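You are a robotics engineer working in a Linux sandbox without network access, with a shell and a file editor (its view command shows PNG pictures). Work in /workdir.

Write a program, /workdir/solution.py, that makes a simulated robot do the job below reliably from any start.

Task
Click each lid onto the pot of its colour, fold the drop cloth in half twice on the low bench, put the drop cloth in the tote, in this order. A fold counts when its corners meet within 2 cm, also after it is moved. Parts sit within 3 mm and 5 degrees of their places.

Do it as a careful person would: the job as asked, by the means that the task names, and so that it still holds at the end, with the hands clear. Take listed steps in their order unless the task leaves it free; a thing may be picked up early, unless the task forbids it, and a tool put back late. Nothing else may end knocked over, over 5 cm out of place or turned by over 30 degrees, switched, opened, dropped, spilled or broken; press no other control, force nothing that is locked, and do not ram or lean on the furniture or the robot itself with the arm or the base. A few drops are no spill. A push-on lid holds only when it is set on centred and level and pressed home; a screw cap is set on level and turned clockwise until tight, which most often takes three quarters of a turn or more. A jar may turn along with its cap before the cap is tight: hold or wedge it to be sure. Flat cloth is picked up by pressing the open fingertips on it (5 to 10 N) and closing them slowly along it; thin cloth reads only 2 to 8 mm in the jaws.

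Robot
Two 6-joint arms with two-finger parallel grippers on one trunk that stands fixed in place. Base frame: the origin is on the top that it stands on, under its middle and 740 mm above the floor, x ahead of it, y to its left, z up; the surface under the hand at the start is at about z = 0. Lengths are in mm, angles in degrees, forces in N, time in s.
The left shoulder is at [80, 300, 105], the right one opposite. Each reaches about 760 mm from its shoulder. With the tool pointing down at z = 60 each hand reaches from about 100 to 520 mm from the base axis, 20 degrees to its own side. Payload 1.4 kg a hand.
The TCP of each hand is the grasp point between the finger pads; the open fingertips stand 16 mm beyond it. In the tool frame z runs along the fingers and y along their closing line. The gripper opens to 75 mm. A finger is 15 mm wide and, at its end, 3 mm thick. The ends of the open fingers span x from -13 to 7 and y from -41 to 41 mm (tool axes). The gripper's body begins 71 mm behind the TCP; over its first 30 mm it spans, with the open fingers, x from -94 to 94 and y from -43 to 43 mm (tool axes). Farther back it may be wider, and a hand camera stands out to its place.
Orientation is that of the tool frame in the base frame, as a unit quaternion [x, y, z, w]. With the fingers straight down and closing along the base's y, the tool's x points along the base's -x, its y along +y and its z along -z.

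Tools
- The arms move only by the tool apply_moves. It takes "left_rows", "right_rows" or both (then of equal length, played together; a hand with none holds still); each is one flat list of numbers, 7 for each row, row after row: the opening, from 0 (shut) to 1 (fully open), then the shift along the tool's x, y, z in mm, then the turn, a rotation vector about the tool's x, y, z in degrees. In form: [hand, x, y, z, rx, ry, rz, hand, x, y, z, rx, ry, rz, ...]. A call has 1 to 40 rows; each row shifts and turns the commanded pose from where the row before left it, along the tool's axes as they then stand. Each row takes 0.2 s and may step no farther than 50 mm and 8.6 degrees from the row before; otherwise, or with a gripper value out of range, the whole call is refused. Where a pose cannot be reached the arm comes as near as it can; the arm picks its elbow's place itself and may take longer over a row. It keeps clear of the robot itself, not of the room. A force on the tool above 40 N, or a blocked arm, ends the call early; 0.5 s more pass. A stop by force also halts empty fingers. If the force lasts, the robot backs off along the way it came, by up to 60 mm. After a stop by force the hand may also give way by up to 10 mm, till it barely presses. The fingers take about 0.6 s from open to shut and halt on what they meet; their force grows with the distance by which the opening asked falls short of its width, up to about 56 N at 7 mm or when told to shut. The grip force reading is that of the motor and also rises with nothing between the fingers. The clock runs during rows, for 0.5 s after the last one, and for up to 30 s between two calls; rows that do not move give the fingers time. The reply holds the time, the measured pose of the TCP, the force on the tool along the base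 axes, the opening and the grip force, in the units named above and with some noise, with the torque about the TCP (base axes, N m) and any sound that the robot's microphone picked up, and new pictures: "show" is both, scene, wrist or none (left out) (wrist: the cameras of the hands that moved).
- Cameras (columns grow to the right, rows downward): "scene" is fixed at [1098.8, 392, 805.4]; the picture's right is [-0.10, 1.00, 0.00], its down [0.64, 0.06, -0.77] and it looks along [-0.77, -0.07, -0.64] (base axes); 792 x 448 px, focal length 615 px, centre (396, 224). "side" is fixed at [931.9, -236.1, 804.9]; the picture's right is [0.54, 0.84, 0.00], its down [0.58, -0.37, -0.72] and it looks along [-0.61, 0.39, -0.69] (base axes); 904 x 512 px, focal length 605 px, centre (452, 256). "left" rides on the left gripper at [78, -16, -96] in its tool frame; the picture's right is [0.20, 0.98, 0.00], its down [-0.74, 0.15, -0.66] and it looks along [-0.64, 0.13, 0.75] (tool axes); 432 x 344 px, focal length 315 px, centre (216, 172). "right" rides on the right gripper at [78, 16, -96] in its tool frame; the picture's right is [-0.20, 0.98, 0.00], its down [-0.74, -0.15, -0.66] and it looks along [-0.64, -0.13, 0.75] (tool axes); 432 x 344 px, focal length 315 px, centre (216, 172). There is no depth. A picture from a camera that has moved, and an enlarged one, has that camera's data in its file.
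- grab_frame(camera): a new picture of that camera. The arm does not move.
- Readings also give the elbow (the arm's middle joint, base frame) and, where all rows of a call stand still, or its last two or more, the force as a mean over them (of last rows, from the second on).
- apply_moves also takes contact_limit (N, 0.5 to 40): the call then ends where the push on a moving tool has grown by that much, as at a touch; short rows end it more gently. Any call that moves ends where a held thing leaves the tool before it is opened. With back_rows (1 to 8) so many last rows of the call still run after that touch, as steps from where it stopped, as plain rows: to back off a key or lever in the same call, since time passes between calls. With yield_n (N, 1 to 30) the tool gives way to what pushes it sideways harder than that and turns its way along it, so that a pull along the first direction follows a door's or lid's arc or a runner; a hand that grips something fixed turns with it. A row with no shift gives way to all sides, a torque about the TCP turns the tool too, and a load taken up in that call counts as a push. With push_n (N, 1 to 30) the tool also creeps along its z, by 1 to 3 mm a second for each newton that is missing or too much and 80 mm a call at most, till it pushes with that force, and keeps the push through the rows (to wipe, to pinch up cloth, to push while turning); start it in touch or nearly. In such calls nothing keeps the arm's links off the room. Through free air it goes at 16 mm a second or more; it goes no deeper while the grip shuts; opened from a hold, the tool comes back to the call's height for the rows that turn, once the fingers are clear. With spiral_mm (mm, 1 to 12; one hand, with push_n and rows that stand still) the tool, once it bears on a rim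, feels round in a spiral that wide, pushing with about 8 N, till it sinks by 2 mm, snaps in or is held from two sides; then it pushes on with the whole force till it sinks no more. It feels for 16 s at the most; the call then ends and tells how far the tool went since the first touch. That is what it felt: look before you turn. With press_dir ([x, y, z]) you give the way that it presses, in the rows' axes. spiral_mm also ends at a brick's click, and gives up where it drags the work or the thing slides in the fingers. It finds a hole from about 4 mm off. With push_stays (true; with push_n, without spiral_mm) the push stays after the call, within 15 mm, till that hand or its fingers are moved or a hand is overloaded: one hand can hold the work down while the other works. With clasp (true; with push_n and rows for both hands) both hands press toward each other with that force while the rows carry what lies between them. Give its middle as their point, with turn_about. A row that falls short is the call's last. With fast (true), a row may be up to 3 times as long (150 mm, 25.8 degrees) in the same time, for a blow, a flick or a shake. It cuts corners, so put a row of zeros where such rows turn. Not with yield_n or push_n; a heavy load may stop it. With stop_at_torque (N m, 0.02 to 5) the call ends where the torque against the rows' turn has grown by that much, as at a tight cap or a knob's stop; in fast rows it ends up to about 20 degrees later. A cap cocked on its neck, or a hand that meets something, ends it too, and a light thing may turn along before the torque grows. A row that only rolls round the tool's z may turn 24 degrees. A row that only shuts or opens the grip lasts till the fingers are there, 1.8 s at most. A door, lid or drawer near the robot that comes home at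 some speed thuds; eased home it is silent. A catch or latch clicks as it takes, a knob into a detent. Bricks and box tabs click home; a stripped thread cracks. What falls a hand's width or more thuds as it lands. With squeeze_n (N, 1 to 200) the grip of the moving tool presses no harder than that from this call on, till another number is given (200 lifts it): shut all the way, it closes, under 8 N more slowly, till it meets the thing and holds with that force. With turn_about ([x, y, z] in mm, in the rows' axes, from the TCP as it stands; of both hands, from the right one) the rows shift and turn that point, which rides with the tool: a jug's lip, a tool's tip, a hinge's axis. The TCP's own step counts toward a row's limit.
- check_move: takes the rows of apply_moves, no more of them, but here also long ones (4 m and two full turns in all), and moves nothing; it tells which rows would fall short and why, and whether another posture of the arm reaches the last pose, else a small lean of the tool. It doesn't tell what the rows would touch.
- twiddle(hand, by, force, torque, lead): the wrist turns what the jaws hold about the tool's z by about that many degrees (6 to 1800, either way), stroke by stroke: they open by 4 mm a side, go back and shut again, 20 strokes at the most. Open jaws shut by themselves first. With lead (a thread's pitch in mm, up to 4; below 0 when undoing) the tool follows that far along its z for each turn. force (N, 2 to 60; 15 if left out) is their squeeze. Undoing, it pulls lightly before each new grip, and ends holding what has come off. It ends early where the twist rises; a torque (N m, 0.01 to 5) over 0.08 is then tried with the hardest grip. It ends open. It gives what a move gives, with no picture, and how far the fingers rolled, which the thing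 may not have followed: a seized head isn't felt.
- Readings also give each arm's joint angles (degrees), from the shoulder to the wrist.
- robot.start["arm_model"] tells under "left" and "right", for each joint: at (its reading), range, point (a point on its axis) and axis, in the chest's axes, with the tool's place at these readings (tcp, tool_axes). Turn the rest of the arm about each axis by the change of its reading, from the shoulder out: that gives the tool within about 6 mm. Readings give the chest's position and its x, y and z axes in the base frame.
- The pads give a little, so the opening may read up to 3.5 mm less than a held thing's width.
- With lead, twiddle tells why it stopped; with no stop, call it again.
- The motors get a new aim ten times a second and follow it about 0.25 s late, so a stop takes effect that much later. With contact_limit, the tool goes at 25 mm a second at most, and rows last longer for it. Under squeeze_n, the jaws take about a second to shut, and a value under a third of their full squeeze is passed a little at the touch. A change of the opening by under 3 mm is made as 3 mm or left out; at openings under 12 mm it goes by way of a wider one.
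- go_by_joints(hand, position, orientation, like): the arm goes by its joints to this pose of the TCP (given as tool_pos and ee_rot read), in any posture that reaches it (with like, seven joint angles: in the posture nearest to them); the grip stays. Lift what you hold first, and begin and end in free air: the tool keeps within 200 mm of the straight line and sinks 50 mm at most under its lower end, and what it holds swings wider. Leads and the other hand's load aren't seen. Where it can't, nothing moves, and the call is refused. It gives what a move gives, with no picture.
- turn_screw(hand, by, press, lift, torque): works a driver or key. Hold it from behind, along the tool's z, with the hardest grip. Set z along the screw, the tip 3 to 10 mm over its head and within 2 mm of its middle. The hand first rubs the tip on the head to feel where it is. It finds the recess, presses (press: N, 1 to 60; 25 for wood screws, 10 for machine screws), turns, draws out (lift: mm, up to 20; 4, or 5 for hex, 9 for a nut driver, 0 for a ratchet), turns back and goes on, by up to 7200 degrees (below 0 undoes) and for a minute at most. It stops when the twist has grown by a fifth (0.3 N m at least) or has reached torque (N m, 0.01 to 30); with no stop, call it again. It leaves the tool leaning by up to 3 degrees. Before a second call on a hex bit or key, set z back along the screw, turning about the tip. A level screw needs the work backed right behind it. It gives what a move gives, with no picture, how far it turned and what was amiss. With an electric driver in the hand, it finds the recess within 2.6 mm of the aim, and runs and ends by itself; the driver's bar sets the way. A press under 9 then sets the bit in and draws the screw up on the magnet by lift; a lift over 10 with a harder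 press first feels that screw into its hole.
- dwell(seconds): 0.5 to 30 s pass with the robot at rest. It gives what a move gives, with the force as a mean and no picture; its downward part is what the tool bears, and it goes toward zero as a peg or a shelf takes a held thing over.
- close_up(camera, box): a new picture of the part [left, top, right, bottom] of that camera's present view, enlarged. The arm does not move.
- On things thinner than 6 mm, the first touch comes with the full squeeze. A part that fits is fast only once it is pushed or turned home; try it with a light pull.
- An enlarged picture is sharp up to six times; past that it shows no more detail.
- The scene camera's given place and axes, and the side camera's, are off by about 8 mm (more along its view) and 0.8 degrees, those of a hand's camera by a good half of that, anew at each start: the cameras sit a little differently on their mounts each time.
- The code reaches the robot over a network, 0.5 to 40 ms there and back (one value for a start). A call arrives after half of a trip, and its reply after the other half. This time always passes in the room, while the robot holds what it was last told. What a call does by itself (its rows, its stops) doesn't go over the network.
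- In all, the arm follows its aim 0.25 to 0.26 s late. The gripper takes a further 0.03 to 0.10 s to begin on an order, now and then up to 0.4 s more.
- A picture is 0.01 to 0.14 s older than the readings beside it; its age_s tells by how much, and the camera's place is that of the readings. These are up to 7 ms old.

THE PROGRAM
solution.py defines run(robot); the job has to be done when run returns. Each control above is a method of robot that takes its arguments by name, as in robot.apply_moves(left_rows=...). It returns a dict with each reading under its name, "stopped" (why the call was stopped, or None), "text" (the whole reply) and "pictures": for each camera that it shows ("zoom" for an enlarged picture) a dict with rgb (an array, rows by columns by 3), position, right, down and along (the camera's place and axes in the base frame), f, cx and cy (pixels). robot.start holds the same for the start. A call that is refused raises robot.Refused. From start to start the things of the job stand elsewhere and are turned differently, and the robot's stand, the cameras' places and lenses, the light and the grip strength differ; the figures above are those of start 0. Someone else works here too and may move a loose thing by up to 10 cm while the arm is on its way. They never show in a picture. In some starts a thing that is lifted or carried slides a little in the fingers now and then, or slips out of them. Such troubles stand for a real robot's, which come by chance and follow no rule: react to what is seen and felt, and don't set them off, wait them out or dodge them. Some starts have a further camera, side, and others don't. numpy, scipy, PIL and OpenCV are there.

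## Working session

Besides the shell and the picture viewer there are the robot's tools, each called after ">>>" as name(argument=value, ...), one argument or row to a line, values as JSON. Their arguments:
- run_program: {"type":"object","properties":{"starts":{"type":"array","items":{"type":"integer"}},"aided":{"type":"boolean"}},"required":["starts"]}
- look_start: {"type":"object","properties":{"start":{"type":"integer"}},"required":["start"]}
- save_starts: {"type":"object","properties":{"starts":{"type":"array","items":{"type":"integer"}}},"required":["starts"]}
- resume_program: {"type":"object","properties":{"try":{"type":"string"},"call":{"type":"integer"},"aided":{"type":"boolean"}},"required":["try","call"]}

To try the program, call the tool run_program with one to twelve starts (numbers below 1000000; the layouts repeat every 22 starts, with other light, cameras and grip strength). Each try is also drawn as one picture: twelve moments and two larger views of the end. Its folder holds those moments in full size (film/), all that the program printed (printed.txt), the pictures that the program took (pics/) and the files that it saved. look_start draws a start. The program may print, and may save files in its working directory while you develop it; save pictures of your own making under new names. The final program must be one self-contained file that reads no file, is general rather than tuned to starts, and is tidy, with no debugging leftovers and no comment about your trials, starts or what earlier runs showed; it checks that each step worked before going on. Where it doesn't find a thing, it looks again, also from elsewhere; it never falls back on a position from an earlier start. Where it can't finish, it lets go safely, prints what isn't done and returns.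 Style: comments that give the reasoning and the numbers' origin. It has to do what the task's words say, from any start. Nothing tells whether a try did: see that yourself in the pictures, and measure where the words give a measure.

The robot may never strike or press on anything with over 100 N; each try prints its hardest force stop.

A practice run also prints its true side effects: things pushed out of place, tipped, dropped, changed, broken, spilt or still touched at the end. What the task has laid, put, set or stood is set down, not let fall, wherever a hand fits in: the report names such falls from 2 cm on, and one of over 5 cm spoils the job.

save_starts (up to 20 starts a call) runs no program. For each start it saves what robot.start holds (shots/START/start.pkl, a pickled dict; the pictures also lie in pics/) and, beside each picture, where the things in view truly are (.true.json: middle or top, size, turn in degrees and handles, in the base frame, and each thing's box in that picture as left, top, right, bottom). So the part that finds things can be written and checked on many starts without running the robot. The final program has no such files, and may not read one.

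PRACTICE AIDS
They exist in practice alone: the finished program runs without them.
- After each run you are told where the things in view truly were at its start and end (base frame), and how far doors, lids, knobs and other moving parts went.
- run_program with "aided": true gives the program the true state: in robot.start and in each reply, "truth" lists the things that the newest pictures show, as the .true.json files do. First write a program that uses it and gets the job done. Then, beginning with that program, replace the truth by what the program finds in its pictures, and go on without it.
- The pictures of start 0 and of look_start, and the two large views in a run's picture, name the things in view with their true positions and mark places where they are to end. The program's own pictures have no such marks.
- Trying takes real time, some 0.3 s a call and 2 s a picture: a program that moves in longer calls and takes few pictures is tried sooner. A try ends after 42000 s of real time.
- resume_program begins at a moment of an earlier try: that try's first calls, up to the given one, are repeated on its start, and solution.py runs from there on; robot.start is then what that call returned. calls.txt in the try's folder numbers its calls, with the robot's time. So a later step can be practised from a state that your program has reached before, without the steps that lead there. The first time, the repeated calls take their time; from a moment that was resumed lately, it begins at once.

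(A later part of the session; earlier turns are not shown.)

```bash
cd /workdir/dev; cat > ly6.py <<'E'
import re,glob,sys,numpy as np
n=np.linalg.norm
for pat_ in sys.argv[1:]:
 for f in sorted(glob.glob('/workdir/runs/'+pat_+'*/notes.txt')):
    L=open(f).read().split('\n');name=f.split('/')[-2];order=None;first=False
    for i,l in enumerate(L):
        m=re.search(r'## (\w+) t=(\d+) (\[\[.*?\]\])',l)
        if m:
            c=np.array(eval(m[3]));tag=m[1]
            if tag=='patted': pat=c;order=None
            if tag=='dragged':
                up=np.argsort(c[:,2]);low=sorted(up[:2],key=lambda k:pat[k,2]);hi=sorted(up[2:],key=lambda k:-pat[k,2]);order=low+hi;first=True
            if tag in('end','trouble'): order=None
        h=re.search(r'# (measured|over|placed)(.*) (\w+) tip \[(.*?)\] o ([\d.]+) (\{.+\})',l)
        if h and h[1]=='measured': d=eval(h[6]);tp=h[2]
        if h and h[1]=='over': ov=h[2];do=eval(h[6])
        a=re.search(r'anchor (.*)',l)
        if a: an=a[1]
        g=re.search(r'gap (left|right) (\S+) spread (\S+) known (.*)',l)
        if g and order and first:
            first=False;K=np.array(eval(g[4]));t=re.search(r'\[(.*)\]',tp)
            if t: K=K+np.array(t[1].split(),float)[:2].round().astype(int)
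            print(name[:3],name[9:],l.split(':')[0],'est',K.tolist(),'true',[d[k][:2] if k in d else None for k in order],'over',ov,'anch',an)
E
python3 ly6.py 116 | sed 's/, /,/g' | cut -c1-220
```

```text
116 46 1042 est [[26,17],[26,17],[36,-39],[2,-2],[2,-3]] true [[27,7],[30,15],[10,-9],[30,13]] over  [-19.4 -21.    0. ] anch [-19.7  50.9   0. ]
116 47 585 est [[15,0],[14,-7],[18,-4],[2,2],[2,1]] true [[9,4],[9,-2],[5,2],[21,-2]] over  [-8.7  5.   0. ] anch [-1.1  1.   0. ]
116 49 526 est [[20,-3],[15,1],[18,-2],[2,0],[2,-1]] true [[11,-1],[10,4],[7,1],[21,-2]] over  [-9.3  0.1  0. ] anch [-3.2 -0.3  0. ]
116 51 1154 est [[18,-2],[17,-7],[21,-9],[6,0],[15,-19]] true [[26,-17],[26,-9],[16,2],[31,-9]] over  [-11.4   2.1   0. ] anch [-3.   1.7  0. ]
116 52 762 est [[13,4],[11,5],[20,7],[4,0],[3,-2]] true [[17,9],[19,18],[8,1],[24,9]] over  [-9.5 -5.3  0. ] anch [-1.5  2.3  0. ]
116 55 712 est [[23,-1],[24,3],[19,2],[2,1],[2,-1]] true [[19,-8],[19,-6],[7,1],[26,4]] over  [-16.9  -1.7   0. ] anch [-2.9  3.1  0. ]
116 55 1273 est [[30,-7],[24,-13],[34,0],[0,0],[1,-1]] true [[27,-12],[28,-14],[6,1],[39,1]] over  [-17.7  12.4   0. ] anch [-1.8  2.6  0. ]
116 57 417 est [[22,10],[12,2],[16,8],[-3,1],[-3,-1]] true [[17,6],[16,1],[1,3],[23,15]] over  [-8.6 -5.4  0. ] anch [-0.6  2.3  0. ]
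116 59 415 est [[25,-12],[19,-12],[27,-15],[2,-2],[3,-3]] true [[23,-13],[26,-25],[6,-1],[31,-15]] over  [-16.4   8.8   0. ] anch [-1.2  2.2  0. ]
116 59 1276 est [[25,9],[23,0],[18,2],[2,4],[2,3]] true [[23,10],[22,0],[6,3],[20,3]] over  [-13.2  -9.1   0. ] anch [-3.5  1.1  0. ]
116 63 698 est [[7,17],[17,-10],[2,0],[1,3],[4,-4]] true [[14,19],[9,16],[3,5],None] over  [ -4.9 -20.6   0. ] anch [1.4 2.2 0. ]
```

```bash
cd /workdir/dev; grep -m3 -A1 "placed .* yaw off" ../runs/116_start47/notes.txt | cut -c1-260; ls -d ../runs/1[01]* | sed 's/.*runs.//' | cut -c1-3 | uniq -c | tr '\n' ' '; cat > ly7.py <<'E'
from kept import *
import re
lib.note=lambda *a:None
from lib import *
rows=[];ims=[]
for pat in sys.argv[1:]:
 for f in sorted(glob.glob('/workdir/runs/'+pat+'*/notes.txt')):
    run=f.split('/')[-2];name=run[9:];S=[s for s in shots(run) if s.tag=='placed' and s.name.split(':')[0]==run.replace('_start','/')]
    L=open(f).read().split('\n');P={};k=0
    fam='left' if int(name)%22 not in(1,2,5,6,8,10,14,20) else 'right';sg=1 if fam=='left' else -1;stage='first'
    for l in L:
        if '## nipped' in l: stage='first'
        if '## patted' in l: stage='again'
        if '## dragged' in l: stage='two'
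        if '## laid' in l: stage='skim'
        p=re.search(r'placed (\w+) .* lower Corner\(\[(.*?)\] in (-?\d+)',l)
        if p: C=Corner(np.r_[np.array(p[2].split(),float),1],int(p[3])*DEG)
        h=re.search(r'# (placed|measured)(.*) (\w+) tip \[(.*?)\] o ([\d.]+) (\{.*\})',l)
        if h and h[1]=='placed':
            P[h[3]]=(C,np.array(h[4].split(),float),{a:np.array(v) for a,v in eval(h[6]).items()},S[k],stage);k+=1
        if h and h[1]=='measured' and h[3] in P:
            C,tip,d,s,st=P.pop(h[3]);m={a:np.array(v) for a,v in eval(h[6]).items()}
            o=sorted(d,key=lambda a:d[a][2]+d[a][0])
            if st=='skim' or len(o) not in(2,4) or any(a not in m for a in o): continue
            lo=o[:len(o)//2];hi=max(o[len(o)//2:],key=lambda a:d[a][2])
            R=turn(2,C.inward);ch=Chart(s,at_height(C.place,0),80,lambda p:np.full(p.shape[:-1],99.),0.5,1.0)
            ch.hide(C.place+R@tip-8*along(C.inward),along(C.inward))
            c=ch.stack(C,14) or C;t=(ch.tips(c)+c.place-C.place)@R;cam=(s.place-C.place)@R
            rows.append(dict(name=s.name,st=st,near=h[3]==fam,sg=sg,apex=(c.place-C.place)@R,tips=t,cam=cam,tip=tip,low=np.mean([d[a] for a in lo],0),held=d[hi],land=m[hi]-np.mean([m[a] for a in lo],0)))
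            u=np.arange(-30,50,.4);pts=C.place+u[:,None,None]*R[:,0]+(u-10)[None,:,None]*R[:,1]
            im=np.dstack([s.sample(s.rgb[...,j].astype(np.float32),pts) for j in range(3)]).clip(0,255).astype(np.uint8)
            px=lambda v:(int((v[1]+40)/.4),int((v[0]+30)/.4))
            cv2.circle(im,px(rows[-1]['apex']),3,(255,0,0),1)
            for v in t: cv2.circle(im,px(v),2,(0,0,255),-1)
            for a in lo: cv2.circle(im,px(d[a]),3,(0,160,0),1)
            rows[-1]['im']=label(im,s.name[4:]+st[0]+str(rows[-1]['land'][:2].round().astype(int)))
pickle.dump(rows,open('/tmp/ly7.pkl','wb'));print(len(rows))
sheet([r['im'] for r in rows if r['st']!='again'][:48],8,'/workdir/view/a.png')
E
time python3 ly7.py 116
```

```text
367: placed right [-0.8  3.3 -0.8] yaw off -5.18 inset [19.   3.2  0. ] lower Corner([238.1  66.9] in 30 angle 90 straight 0.00 hems [2.5 1.6])
368:   # placed right tip [20.   6.4  6.2] o 1.60 {1: [19, -6, 22], 2: [0, -10, 0]}
370: placed left [-0.5 -0.7 -0.9] yaw off 5.01 inset [19.  -4.8  0. ] lower Corner([344.1 404.2] in -70 angle 90 straight 0.00 hems [2.5 0.8])
371:   # placed left tip [19.5 -5.4  6.2] o 1.70 {0: [22, 2, 19], 3: [3, -16, 0]}
--
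437: placed right [-1.8 -0.3  0. ] yaw off -5.39 inset [23.   3.7  0. ] lower Corner([229.8  65.2] in 31 angle 90 straight 0.00 hems [2.3 2. ])
438:   # placed right tip [21.3  4.2  7. ] o 2.00 {1: [21, -13, 24], 2: [1, -10, 0]}
      1 100      12 101       1 102      12 103      12 104       1 105       1 106       1 107       1 108       1 109       1 110       1 111       1 112       1 113       1 114       1 115      12 116 75
real	0m19.865s
user	0m14.539s
sys	0m4.513s
```

View /workdir/view/a.png

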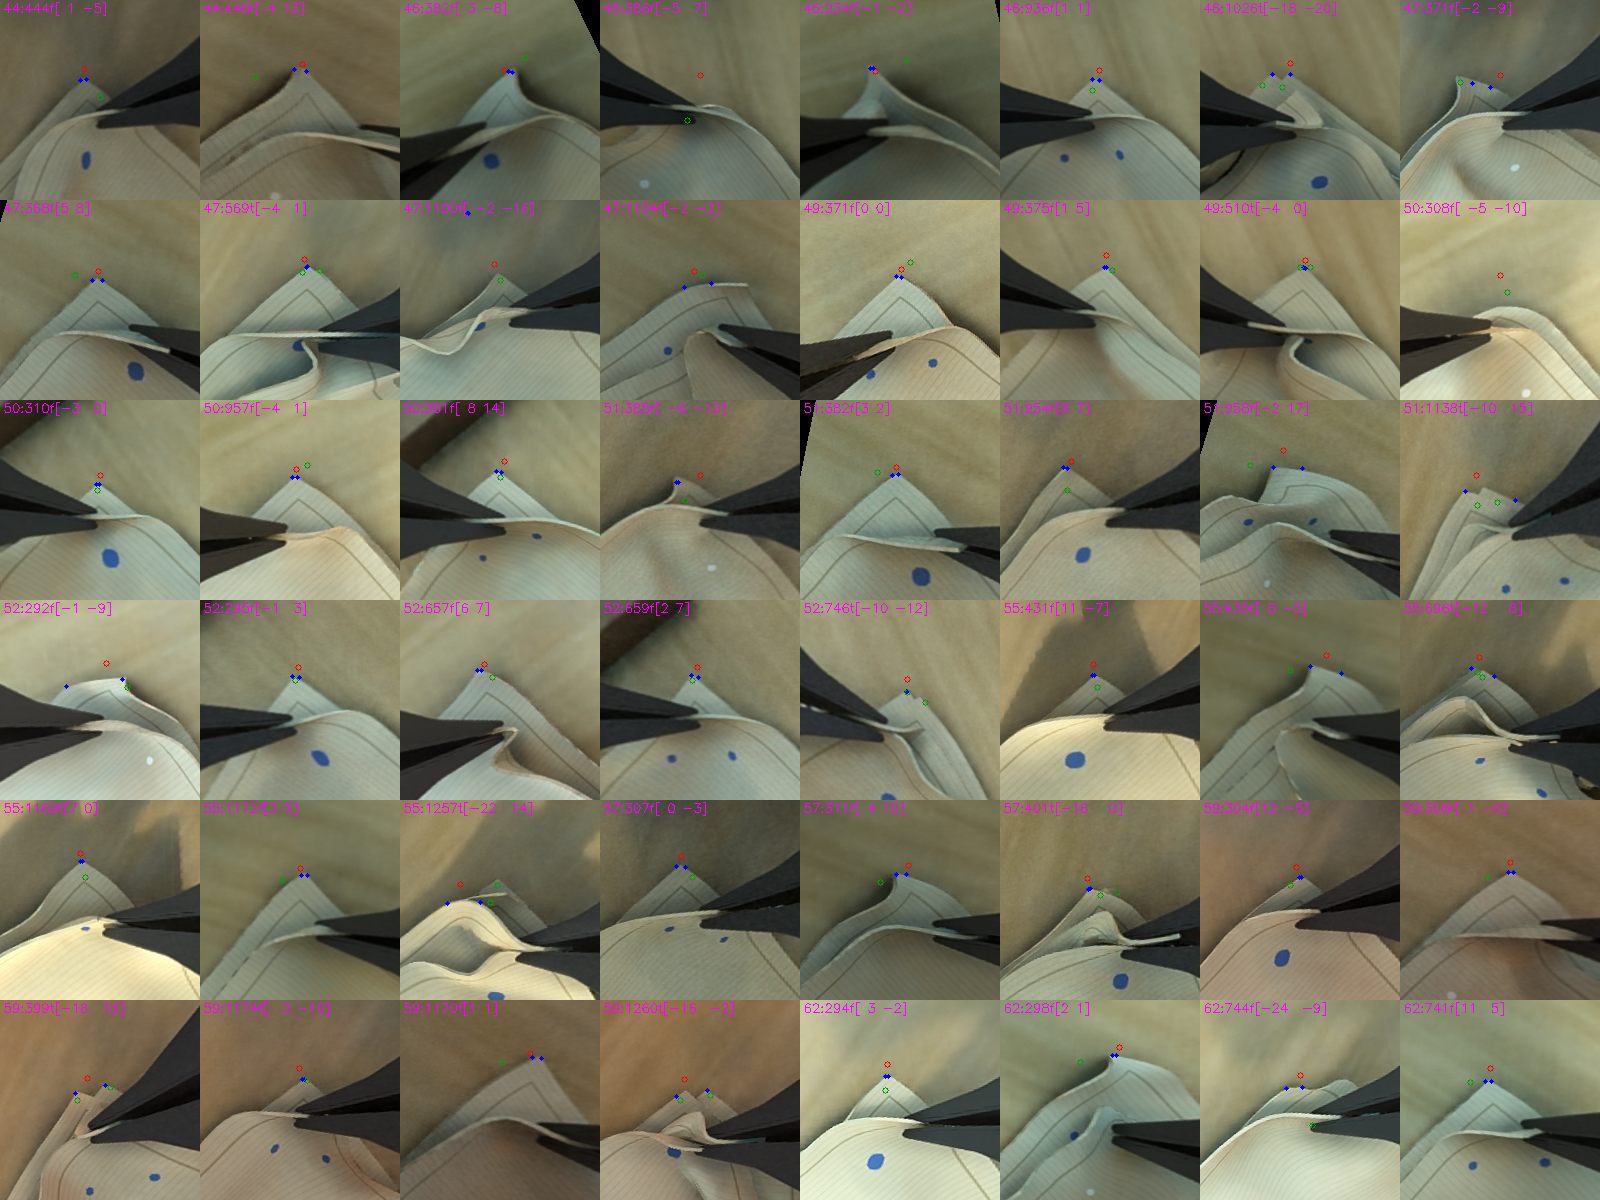

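```bash
cd /workdir/dev; cat > ly8.py <<'E'
import pickle,numpy as np
np.set_printoptions(precision=2,suppress=True,linewidth=170)
R=pickle.load(open('/tmp/ly7.pkl','rb'))
def mad(x): return 1.48*np.median(np.abs(x-np.median(x,0)),0)
for nm,sel in(('near',lambda r:r['st']!='two' and r['near']),('far',lambda r:r['st']!='two' and not r['near']),('two',lambda r:r['st']=='two')):
    X=[r for r in R if sel(r)];S=np.array([[1,r['sg']] for r in X])
    g=lambda k:np.array([r[k][:2] for r in X])*S
    T=np.array([r['tips'].mean(0)[:2] for r in X])*S
    print(nm,len(X),'cam',np.median(g('cam'),0),'low',np.median(g('low'),0),mad(g('low')),'low-tips',np.median(g('low')-T,0),mad(g('low')-T),'low-tips/2',mad(g('low')-T/2))
    F=np.array([r['st']!='again' for r in X])
    for w in(0,.5,1): Y=(g('land')+w*T)[F];print('   land',w,np.median(Y,0),mad(Y),Y.std(0))
E
python3 ly8.py
```

```text
near 31 cam [ 37.26 -96.34] low [6. 0.] [4.44 4.44] low-tips [4.82 1.31] [4.94 2.63] low-tips/2 [5.05 3.72]
   land 0 [ 1.  -5.5] [4.44 5.18] [7.45 5.08]
   land 0.5 [ 1.04 -6.44] [4.37 5.32] [13.24  5.95]
   land 1 [ 1.91 -8.03] [5.32 5.03] [22.34  8.44]
far 34 cam [  3.47 -96.72] low [ 1.  -5.5] [7.4  5.18] low-tips [ 1.05 -7.32] [3.44 6.36] low-tips/2 [3.89 5.36]
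   land 0 [1. 2.] [4.44 8.88] [4.03 6.96]
   land 0.5 [0.61 3.87] [4.29 5.74] [13.58  5.91]
   land 1 [2.1  5.26] [3.07 7.32] [24.99  7.92]
two 10 cam [ 37.95 -73.93] low [ 7.5  -2.25] [3.33 5.18] low-tips [1.77 1.28] [0.94 3.56] low-tips/2 [2.75 5.72]
   land 0 [-13.75  10.25] [ 6.29 12.58] [5.84 7.89]
   land 0.5 [-12.58   5.71] [6.8  9.99] [4.73 8.38]
   land 1 [-9.52  2.56] [ 4.85 10.65] [4.73 9.63]
```

```bash
cd /workdir/dev; cat > ly9.py <<'E'
import re,glob,sys,numpy as np
for p in sys.argv[1:]:
 for f in sorted(glob.glob('/workdir/runs/'+p+'*/notes.txt')):
    L=open(f).read().split('\n');name=f.split('/')[-2];on=False
    for l in L:
        m=re.search(r'## (\w+) t=(\d+) (\[\[.*?\]\])',l)
        if m:
            c=np.array(eval(m[3]))
            if m[1]=='patted': pat=c
            if m[1]=='dragged':
                up=np.argsort(c[:,2]);order=sorted(up[:2],key=lambda k:pat[k,2])+sorted(up[2:],key=lambda k:-pat[k,2]);on=True
        y=re.search(r'placed (\w+) .* yaw off (\S+) inset \[(.*?)\]',l)
        if y and on: yo=float(y[2]);s=1 if y[1]=='left' else -1;ins=y[3]
        t=re.search(r'turn .* gap \S+ (.*)',l)
        if t: tl=t[1]
        h=re.search(r'# (placed|let|over)(.*) (\w+) tip \[(.*?)\] o ([\d.]+) (\{.+\})',l)
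        if h and on:
            d={k:np.array(v)*[1,s,1] for k,v in eval(h[6]).items()}
            if h[1]=='placed': tip=np.array(h[4].split(),float)*[1,s,1];held=[(d[k]-tip).round().astype(int).tolist() if k in d else None for k in order[2:]]
            if h[1]=='over':
                on=False;print(name[:3],name[9:],s,'yaw %.0f'%(s*((yo%360)-180)),'held',held,'land',[(d[k]-tip*[1,1,0]).round().astype(int).tolist() if k in d else None for k in order[2:]],re.sub('array|[^0-9. ]','',tl))
E
python3 ly9.py 112 113 114 115 116 | sed 's/, /,/g'
```

```text
112 19 1 yaw -5 held [[0,-5,28],[1,3,11]] land [[-37,-4,0],[-16,2,12]] 24. 6.
114 19 1 yaw -14 held [[2,3,16],None] land [[-26,5,6],None] 18. 30.
116 46 -1 yaw -10 held [[3,-1,15],[5,5,7]] land [[-33,35,0],[-18,10,6]] 24. 6.
116 47 1 yaw -5 held [[1,10,25],[1,6,6]] land [[-33,8,5],[-17,3,8]] 30. 30.
116 49 -1 yaw -3 held [[0,-5,19],[1,1,6]] land [[-32,-3,1],[-19,2,9]] 30. 30.
116 51 1 yaw 7 held [[5,8,16],[5,8,8]] land [[-28,9,3],[-11,2,7]] 30. 18.
116 52 -1 yaw 15 held [[0,2,14],[0,6,10]] land [[-32,4,5],[-14,0,7]] 42. 36.
116 55 1 yaw -3 held [[3,3,21],[5,2,1]] land [[-40,2,0],[-20,4,15]] 30. 18.
116 55 1 yaw -11 held [[5,3,23],[5,3,13]] land [[-44,14,5],[-11,9,7]] 48. 30.
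116 57 1 yaw -4 held [[1,2,29],[4,12,2]] land [[-39,-2,9],[-17,12,16]] 42. 18.
116 59 1 yaw 11 held [[2,0,16],[2,3,2]] land [[-39,18,2],[-13,6,7]] 48. 30.
116 59 1 yaw -9 held [[1,4,22],[1,3,11]] land [[-41,2,1],[-26,2,9]] 42. 18.
116 63 1 yaw -7 held [[2,11,16],None] land [[-31,2,4],None] 24. 18.
```

```bash
cd /workdir/dev; cat > ly10.py <<'E'
from kept import *
import re
lib.note=lambda *a:None
from lib import *
ims=[];room=lambda p:np.full(p.shape[:-1],99.)
def pic(s,C,R,z,marks,t):
    u=np.arange(-40,40,.4);pts=at_height(C.place,z)+u[:,None,None]*R[:,0]+u[None,:,None]*R[:,1]
    im=np.dstack([s.sample(s.rgb[...,j].astype(np.float32),pts) for j in range(3)]).clip(0,255).astype(np.uint8)
    for vs,col in marks:
        for v in vs: cv2.circle(im,(int((v[1]+40)/.4),int((v[0]+40)/.4)),2,col,-1)
    ims.append(label(im,s.name[4:]+t))
for pat_ in sys.argv[1:]:
 for f in sorted(glob.glob('/workdir/runs/'+pat_+'*/notes.txt')):
    run=f.split('/')[-2];L=open(f).read().split('\n');on=False
    if '## dragged' not in ''.join(L): continue
    S={s.call:s for s in shots(run) if s.hand and s.name.split(':')[0]==run.replace('_start','/')};st=[]
    for l in L:
        m=re.search(r'## (\w+) t=(\d+) (\[\[.*?\]\])',l)
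        if m:
            c=np.array(eval(m[3]))
            if m[1]=='patted': pat=c
            if m[1]=='dragged':
                up=np.argsort(c[:,2]);order=sorted(up[:2],key=lambda k:pat[k,2])+sorted(up[2:],key=lambda k:-pat[k,2]);on=True
        p=re.search(r'^(\d+): stack \S+ Corner\(\[(.*?)\] in (-?\d+)',l)
        if p: st.append((int(p[1]),Corner(np.r_[np.array(p[2].split(),float),1],int(p[3])*DEG)))
        h=re.search(r'# (placed|over)(.*) (\w+) tip \[(.*?)\]',l)
        if h and on and h[1]=='placed': tip=np.array(h[4].split(),float)
        if h and on and h[1]=='over':
            on=False;C=st[-2][1];R=turn(2,C.inward);o=run[9:];sg=np.array([1,1 if h[3]=='left' else -1])
            for j,(call,c) in enumerate(st[-3:]):
                s=S[call];z=[1,1,3][j];ch=Chart(s,at_height(C.place,0),80,room,0.6,z)
                if j<2: ch.hide(C.place+R@[[34,tip[0]][j]-8,tip[1],22],along(C.inward))
                t=(ch.tips(c)+c.place-C.place)@R;T=(s.corners[order]-C.place)@R;T=T[:2] if j<2 else T
                out=T[(T@along(np.array([-25,25])*DEG).T).argmin(0)]
                o+='  | %s'%((out.mean(0)-t.mean(0))[:2]*sg);pic(s,C,R,z,[(t,(0,0,255)),(T,(0,170,0)),([(c.place-C.place)@R],(255,0,0))],'')
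            print(o)
sheet(ims,9,'/workdir/view/a.png')
E
python3 ly10.py 112 114 116; grep -h "# placed\|^[0-9]*: shut" ../runs/114*/notes.txt | cut -c1-150 | head -8
```

```text
19  | [1.4 2.1]  | [ 0.1 -1.7]  | [-1.3 -0. ]
19  | [-0.4 -1.5]  | [ 0.1 -1. ]  | [-2.5 -0.1]
46  | [4.7 0.6]  | [5.8 0.9]  | [5.3 7.7]
47  | [ 2.3 -0.6]  | [ 3.3 -1.4]  | [ 1.4 -1.3]
49  | [-2.4 -6.2]  | [-0.4 -2.3]  | [ 1.  -1.7]
51  | [4.8 8.9]  | [34.3  4.6]  | [7.1 4.1]
52  | [ 1.3 -0.6]  | [ 0.5 -0.6]  | [ 2.8 -3.5]
55  | [ 2.5 -4.5]  | [2.2 1.1]  | [1.  1.3]
55  | [ 4.2 -1. ]  | [2.4 0.6]  | [ 4.3 -1.1]
57  | [2.3 5.4]  | [2.2 4.4]  | [3.7 2.9]
59  | [ 2.7 -0.1]  | [2.2 1. ]  | [2.8 2.2]
59  | [ 4.  -0.9]  | [ 4.1 -1.3]  | [1.7 1.4]
63  | [ 1.9 -3. ]  | [ 1.7 -5. ]  | [-0.9  3.8]
25:   # placed left tip [23.1 -1.9  8.5] o 1.50 {0: [25, 3, 26], 3: [4, -8, 0]}
29:   # placed right tip [26.7  2.7  7.8] o 1.50 {1: [28, 1, 21], 2: [5, -5, 0]}
63: shut [232.8  53.7   5.9] 1.90 59.20
76: shut [364.7 340.    0.5] 1.50 58.90
95:   # placed left tip [22.1 -3.7  5.7] o 1.50 {0: [25, -2, 12], 3: [5, -2, 0]}
98:   # placed right tip [24.  -0.   7.1] o 1.90 {1: [25, -4, 8], 2: [2, -2, 0]}
132: shut [209.9  50.3   0.6] 1.90 59.30
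144: shut [384.3 -58.1   1.9] 0.00 6.60
```

View /workdir/view/a.png

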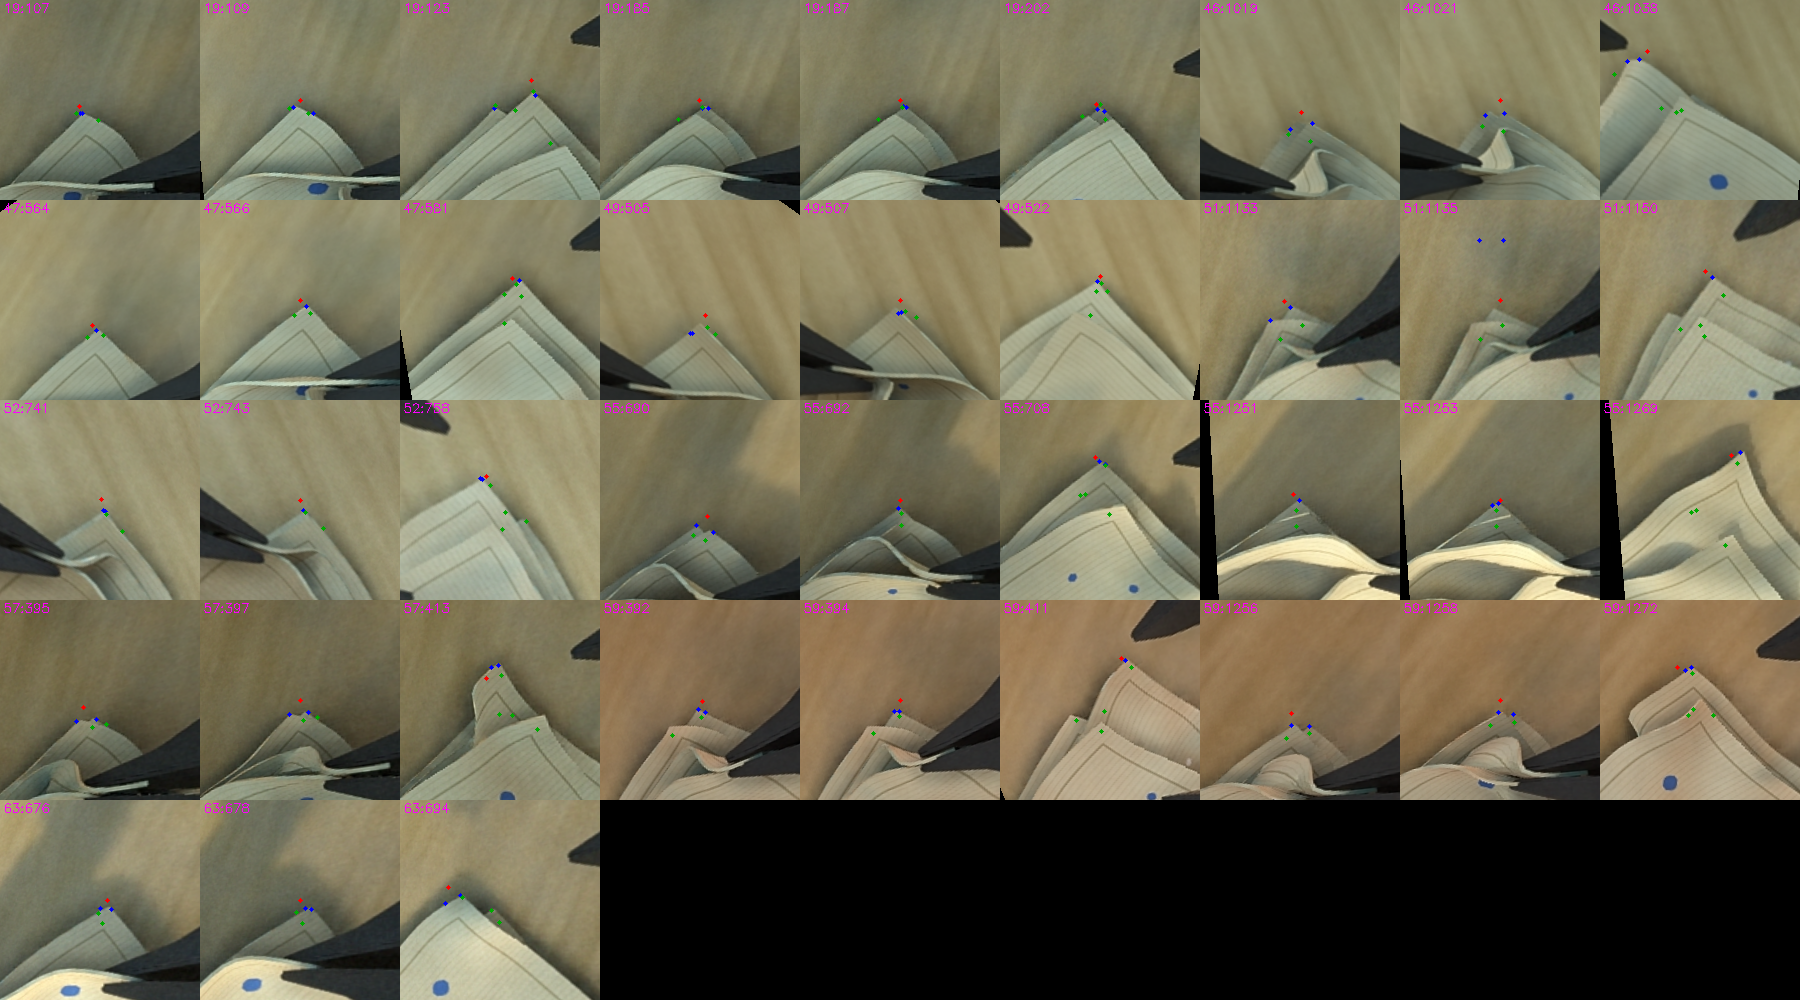

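```bash
cd /workdir/dev; cat > ly11.py <<'E'
from kept import *
import re
lib.note=lambda *a:None
from lib import *
rows=[]
for pat_ in sys.argv[1:]:
 for f in sorted(glob.glob('/workdir/runs/'+pat_+'*/notes.txt')):
    run=f.split('/')[-2];L=open(f).read().split('\n');tote=False;order=None
    S={s.call:s for s in shots(run) if s.hand and s.name.split(':')[0]==run.replace('_start','/')}
    for l in L:
        m=re.search(r'## (\w+) t=(\d+) (\[\[.*?\]\])',l)
        if m:
            c=np.array(eval(m[3]))
            if m[1]=='patted': pat=c
            if m[1]=='nipped': tote=False;order=None
            if m[1]=='stowed': tote=True
            if m[1]=='dragged':
                up=np.argsort(c[:,2]);order=sorted(up[:2],key=lambda k:pat[k,2])+sorted(up[2:],key=lambda k:-pat[k,2])
        p=re.search(r'^(\d+): stack \S+ Corner\(\[(.*?)\] in (-?\d+)',l)
        if p: C=Corner(np.r_[np.array(p[2].split(),float),1],int(p[3])*DEG)
        h=re.search(r'^(\d+): +# (measured)',l)
        if h and int(h[1]) in S:
            s=S[int(h[1])];rows.append((s.__dict__,C.place,C.inward,tote,order))
pickle.dump(rows,open('/tmp/ly11.pkl','wb'));print(len(rows),sum(r[4] is not None for r in rows))
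E
python3 ly11.py 112 113 114 115 116; cat > ly12.py <<'E'
from kept import *
lib.note=lambda *a:None
from lib import *
from scipy.signal import find_peaks
ims=[];room=lambda p:np.full(p.shape[:-1],99.)
for d,pl,inw,tote,order in pickle.load(open('/tmp/ly11.pkl','rb')):
    if (order is None)!=(sys.argv[1]=='1'): continue
    s=Shot.__new__(Shot);s.__dict__.update(d);C=Corner(pl,inw);R=turn(2,inw);z=(4 if order else 2)*LAYER-1+3*tote
    ch=Chart(s,at_height(pl,0),110,room,.5,z,tote);top=ch.top_corner(C);t=ch.tips(C)@R
    x,y=np.arange(-12,45,.5),np.arange(-32,32.1,.5)
    m=ch.at(ch.cloth,pl+x[:,None,None]*R[:,0]+y[:,None]*R[:,1])
    depth=x[0]+.5*(1-m).sum(0) if 0 else x[np.cumsum(m-.5,0).argmin(0)]
    k=find_peaks(-cv2.GaussianBlur(depth,(0,0),1.5).ravel(),prominence=.7)[0];pk=np.c_[depth[k],y[k]]
    T=(s.corners-pl)@R
    u=np.arange(0,80,.4);pts=at_height(pl,z)+(u-20)[:,None,None]*R[:,0]+(u-40)[None,:,None]*R[:,1]
    im=np.dstack([s.sample(s.rgb[...,j].astype(np.float32),pts) for j in range(3)]).clip(0,255).astype(np.uint8)
    for vs,col,r in((t,(0,0,255),2),(T,(0,170,0),2),(pk,(255,0,0),4),([] if top is None else [top@R],(255,255,0),3)):
        for v in vs: cv2.circle(im,(int((v[1]+40)/.4),int((v[0]+20)/.4)),r,col,-1 if r<3 else 1)
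    T=T[norm(T)<90]
    ims.append(label(im,s.name[4:]+' %.0f'%norm(T[:,None]-T).max(initial=0)))
sheet(ims[:54],9,'/workdir/view/a.png')
E
python3 ly12.py 2
```

```text
132 55
```

View /workdir/view/a.png

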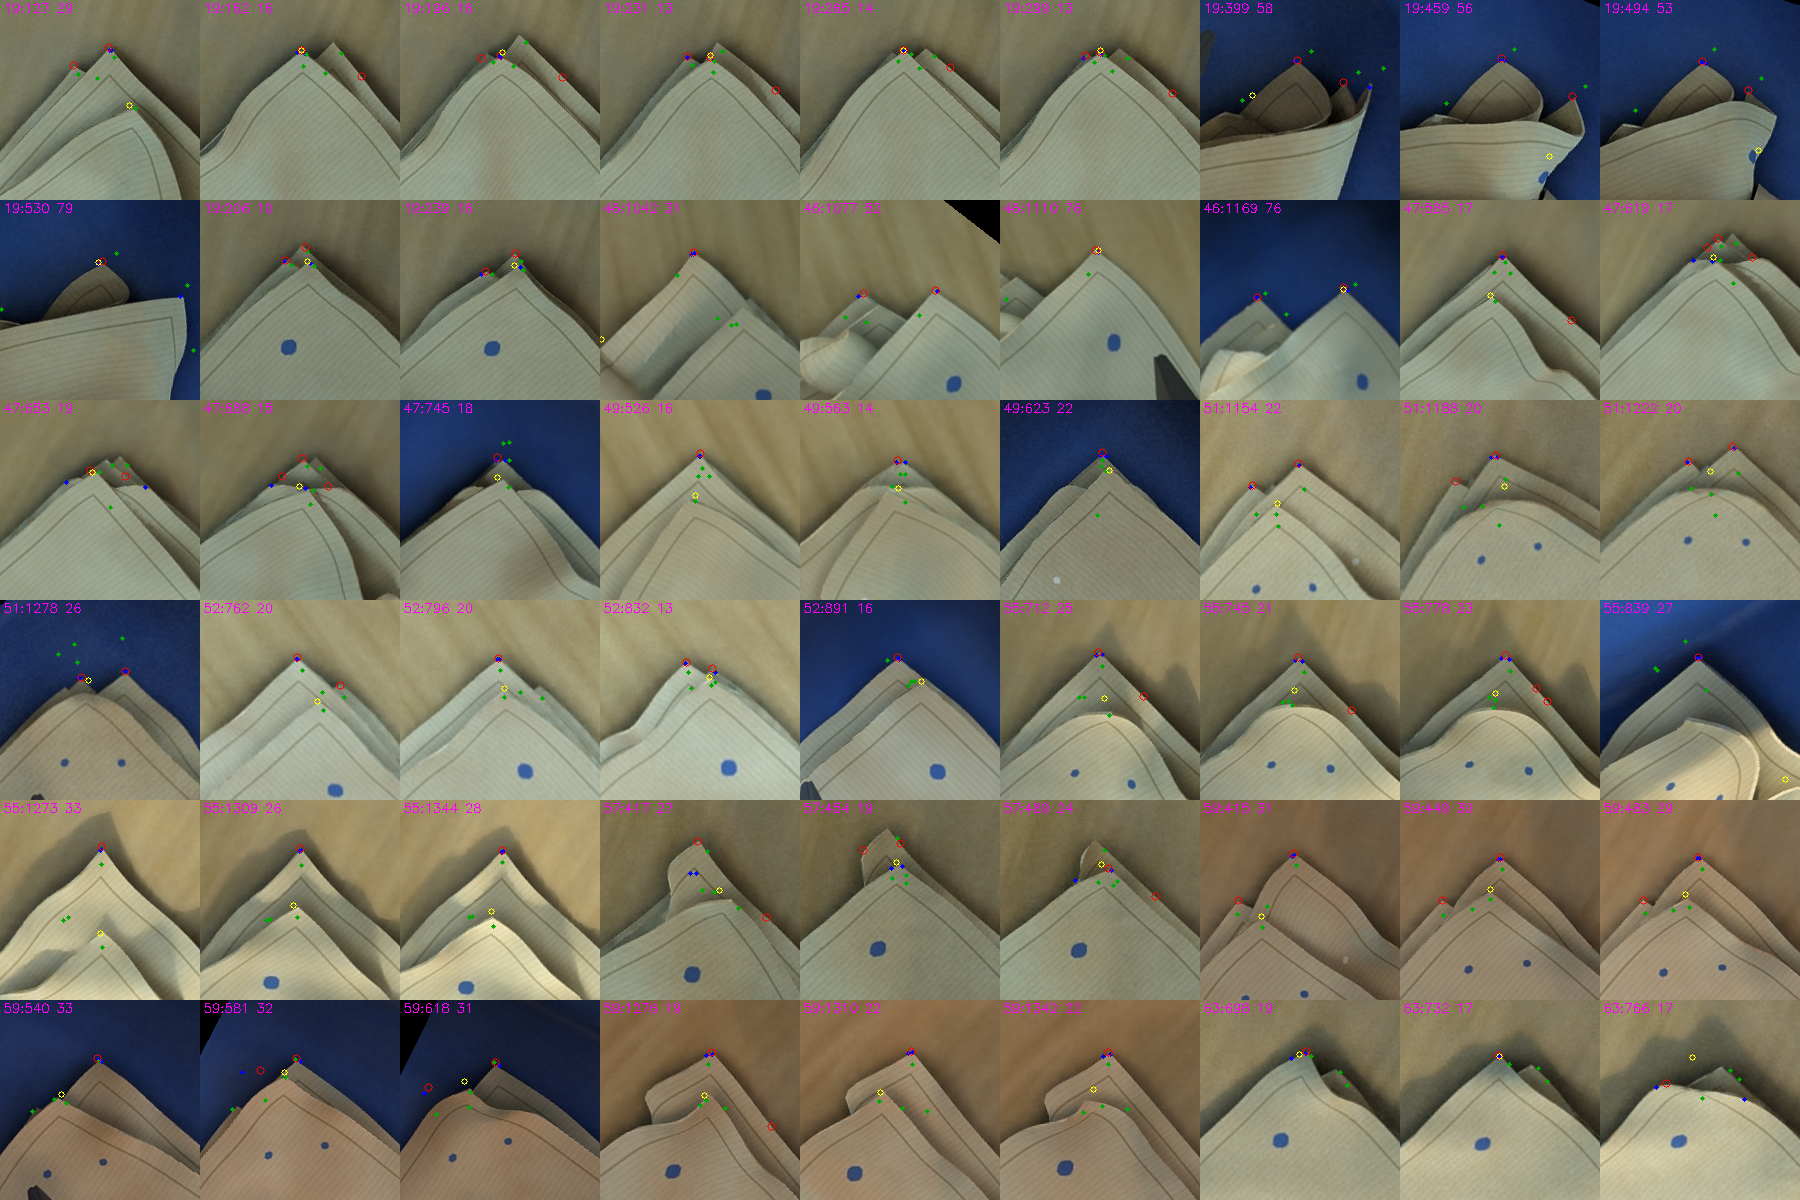

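```bash
cd /workdir; grep -h TROUBLE runs/116*/notes.txt | sed 's/^[0-9]*: //' | cut -c1-110 | sort | uniq -c | sort -rn; for s in 50 52; do grep -m1 -B16 "TROUBLE a corner of the cloth is not in sight" runs/116_start$s/notes.txt | grep -v carry | cut -c1-170; grep -m1 -i "tote" runs/116_start$s/notes.txt | cut -c1-170; done; sed -n 66,99p src/f_hands.py
```

```text
     21 TROUBLE no corner of the cloth lies flat 
      4 TROUBLE the cloth's lower edge does not lie flat 
      2 TROUBLE the cloth was not carried through: out of reach 
      2 TROUBLE a corner of the cloth is not in sight 
      1 TROUBLE the cloth's tail is not to be had 
      1 TROUBLE the cloth was not carried through: stopped in row 4 (left hand): the held thing left the tool; the com
      1 TROUBLE the cloth was not carried through: stopped in row 18 (left hand): the held thing left the tool; the co
      1 TROUBLE the cloth was not carried through: stopped in row 10 (right hand): the arm was blocked (hand on someth
      1 TROUBLE the cloth lies out of the right hand's reach 
      1 TROUBLE no clear way for the left arm 
      1 TROUBLE a corner of the cloth is not to be had 
454: anchor None
454: pinch right Corner([263.5   2.7] in -42 angle 90 straight 0.00 hems [3. 3.]) yaw 52.52 lean 10.00
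458: pressed [-0.   1.4  3.5] [0.1, -2.2, 9.2] level -6.90
461: shut [288.5 -13.1   4.9] 1.90 54.70
462:   # shut right tip [29.1  4.8  4. ] o 1.90 {0: [30, 7, 16], 3: [31, -3, 7]}
464: behind 59.49197 of 6832
464:   # raised right tip [73.5  0.9 28.3] o 1.90 {}
468: stack 0.43 Corner([509.1  10.3] in -145 angle 90 straight 0.00 hems [-0.1  0.8]) expected [507.6  33.6   1. ]
471: stack 0.79 Corner([500.6  23.6] in -132 angle 90 straight 0.00 hems [3.  0.3]) expected [507.6  33.6   1. ]
474: stack 0.16 Corner([497.9 -13.1] in -117 angle 90 straight 0.00 hems [-0.  0.]) expected [500.6  23.6   1. ]
477: stack 0.81 Corner([502.1  24.3] in -133 angle 90 straight 0.00 hems [3.  0.2]) expected [500.6  23.6   1. ]
480: stack 0.13 Corner([498.8 -14.2] in -116 angle 90 straight 0.00 hems [-0.1  0. ]) expected [502.1  24.3   1. ]
483: stack 0.82 Corner([502.1  24.3] in -133 angle 90 straight 0.00 hems [3.  0.3]) expected [502.1  24.3   1. ]
486: stack 0.14 Corner([497.9 -11.5] in -117 angle 90 straight 0.00 hems [-0.   0.1]) expected [502.1  24.3   1. ]
489: stack 0.79 Corner([501.3  23.6] in -134 angle 90 straight 0.00 hems [3.  0.2]) expected [502.1  24.3   1. ]
489: TROUBLE a corner of the cloth is not in sight 
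8: tote 1.00 [496.4 198.7  -0.3]
322: anchor None
322: pinch right Corner([282.8  -5.8] in -35 angle 90 straight 0.00 hems [3. 3.]) yaw 53.54 lean 10.00
326: pressed [-0.2 -0.8  0.2] [-1.7, -2.0, 7.0] level -4.61
331: shut [305.8 -21.9   1.9] 3.40 7.00
332:   # shut right tip [28.2 -0.1  1. ] o 3.40 {0: [26, -11, 20], 3: [27, 5, 1]}
334: behind 14.237519 of 7205
334:   # raised right tip [72.1 -4.1 30.4] o 3.20 {}
338: stack 0.00 Corner([490.7  -4.5] in -126 angle 90 straight 0.00 hems [0. 0.]) expected [526.1  30.8   1. ]
341: stack 0.07 Corner([421.1 -57.4] in -141 angle 90 straight 0.00 hems [-0.6  0.3]) expected [526.1  30.8   1. ]
344: stack 0.00 Corner([490.7  -4.5] in -126 angle 90 straight 0.00 hems [0. 0.]) expected [526.1  30.8   1. ]
347: stack 0.14 Corner([519.2  -8.5] in -142 angle 90 straight 0.00 hems [-0.   0.1]) expected [526.1  30.8   1. ]
350: stack 0.00 Corner([490.7  -4.5] in -126 angle 90 straight 0.00 hems [0. 0.]) expected [526.1  30.8   1. ]
353: stack 0.21 Corner([515.6  -5.2] in -134 angle 90 straight 0.00 hems [-0.1  0.3]) expected [526.1  30.8   1. ]
356: stack 0.00 Corner([490.7  -4.5] in -126 angle 90 straight 0.00 hems [0. 0.]) expected [526.1  30.8   1. ]
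359: stack 0.23 Corner([515.6  -6.7] in -137 angle 90 straight 0.00 hems [-0.1  0.1]) expected [526.1  30.8   1. ]
359: TROUBLE a corner of the cloth is not in sight 
8: tote 1.00 [491.9 191.7  -0.1]

    @property
    def floor(self):
        """The way up from the bench to what the cloth lies on."""
        return Tote.FLOOR * self.stowed * UP

    # -- planning -------------------------------------------------------------

    def from_front(self, points):
        """How far these places lie from the bench's front edge, 230 mm beyond the board's middle."""
        return self.board_pose[0][0] + 230 - points[..., 0]

    def from_tote(self, points):
        return box_distance(points, self.tote.place, heading(self.tote.axes[:, 0]), np.r_[Tote.HALF, 999])

    def room(self, points, overhang=0.0):
        """How far these places lie from all that stands on the bench, and from its front edge."""
        if self.stowed:
            return -self.from_tote(points) - Tote.WALL
        # What stands on the board keeps 15 mm from its edge.
        above, points = points[..., 2] > 25, at_height(points, 0)
        gaps = [self.from_board(points) + 15 * above,
                self.from_tote(points), self.from_front(points) + overhang, points[..., 0] + 60,
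                norm(points) - 60]
        gaps += [box_distance(points, at_height(arm.base, 0), 0, [45, 105, 999])
                 for arm in self.arms]
        gaps += [norm(points - at_height(lid.place, 0)) - Lid.RADIUS for lid in self.lids.values()]
        return np.min(gaps, 0)

    def room_for_fingers(self, places, tools, opening):
        return np.minimum(*(self.room(places + side * (opening / 2 + 4) * tools[..., 1])
                            for side in (-1, 1)))

    @staticmethod
```

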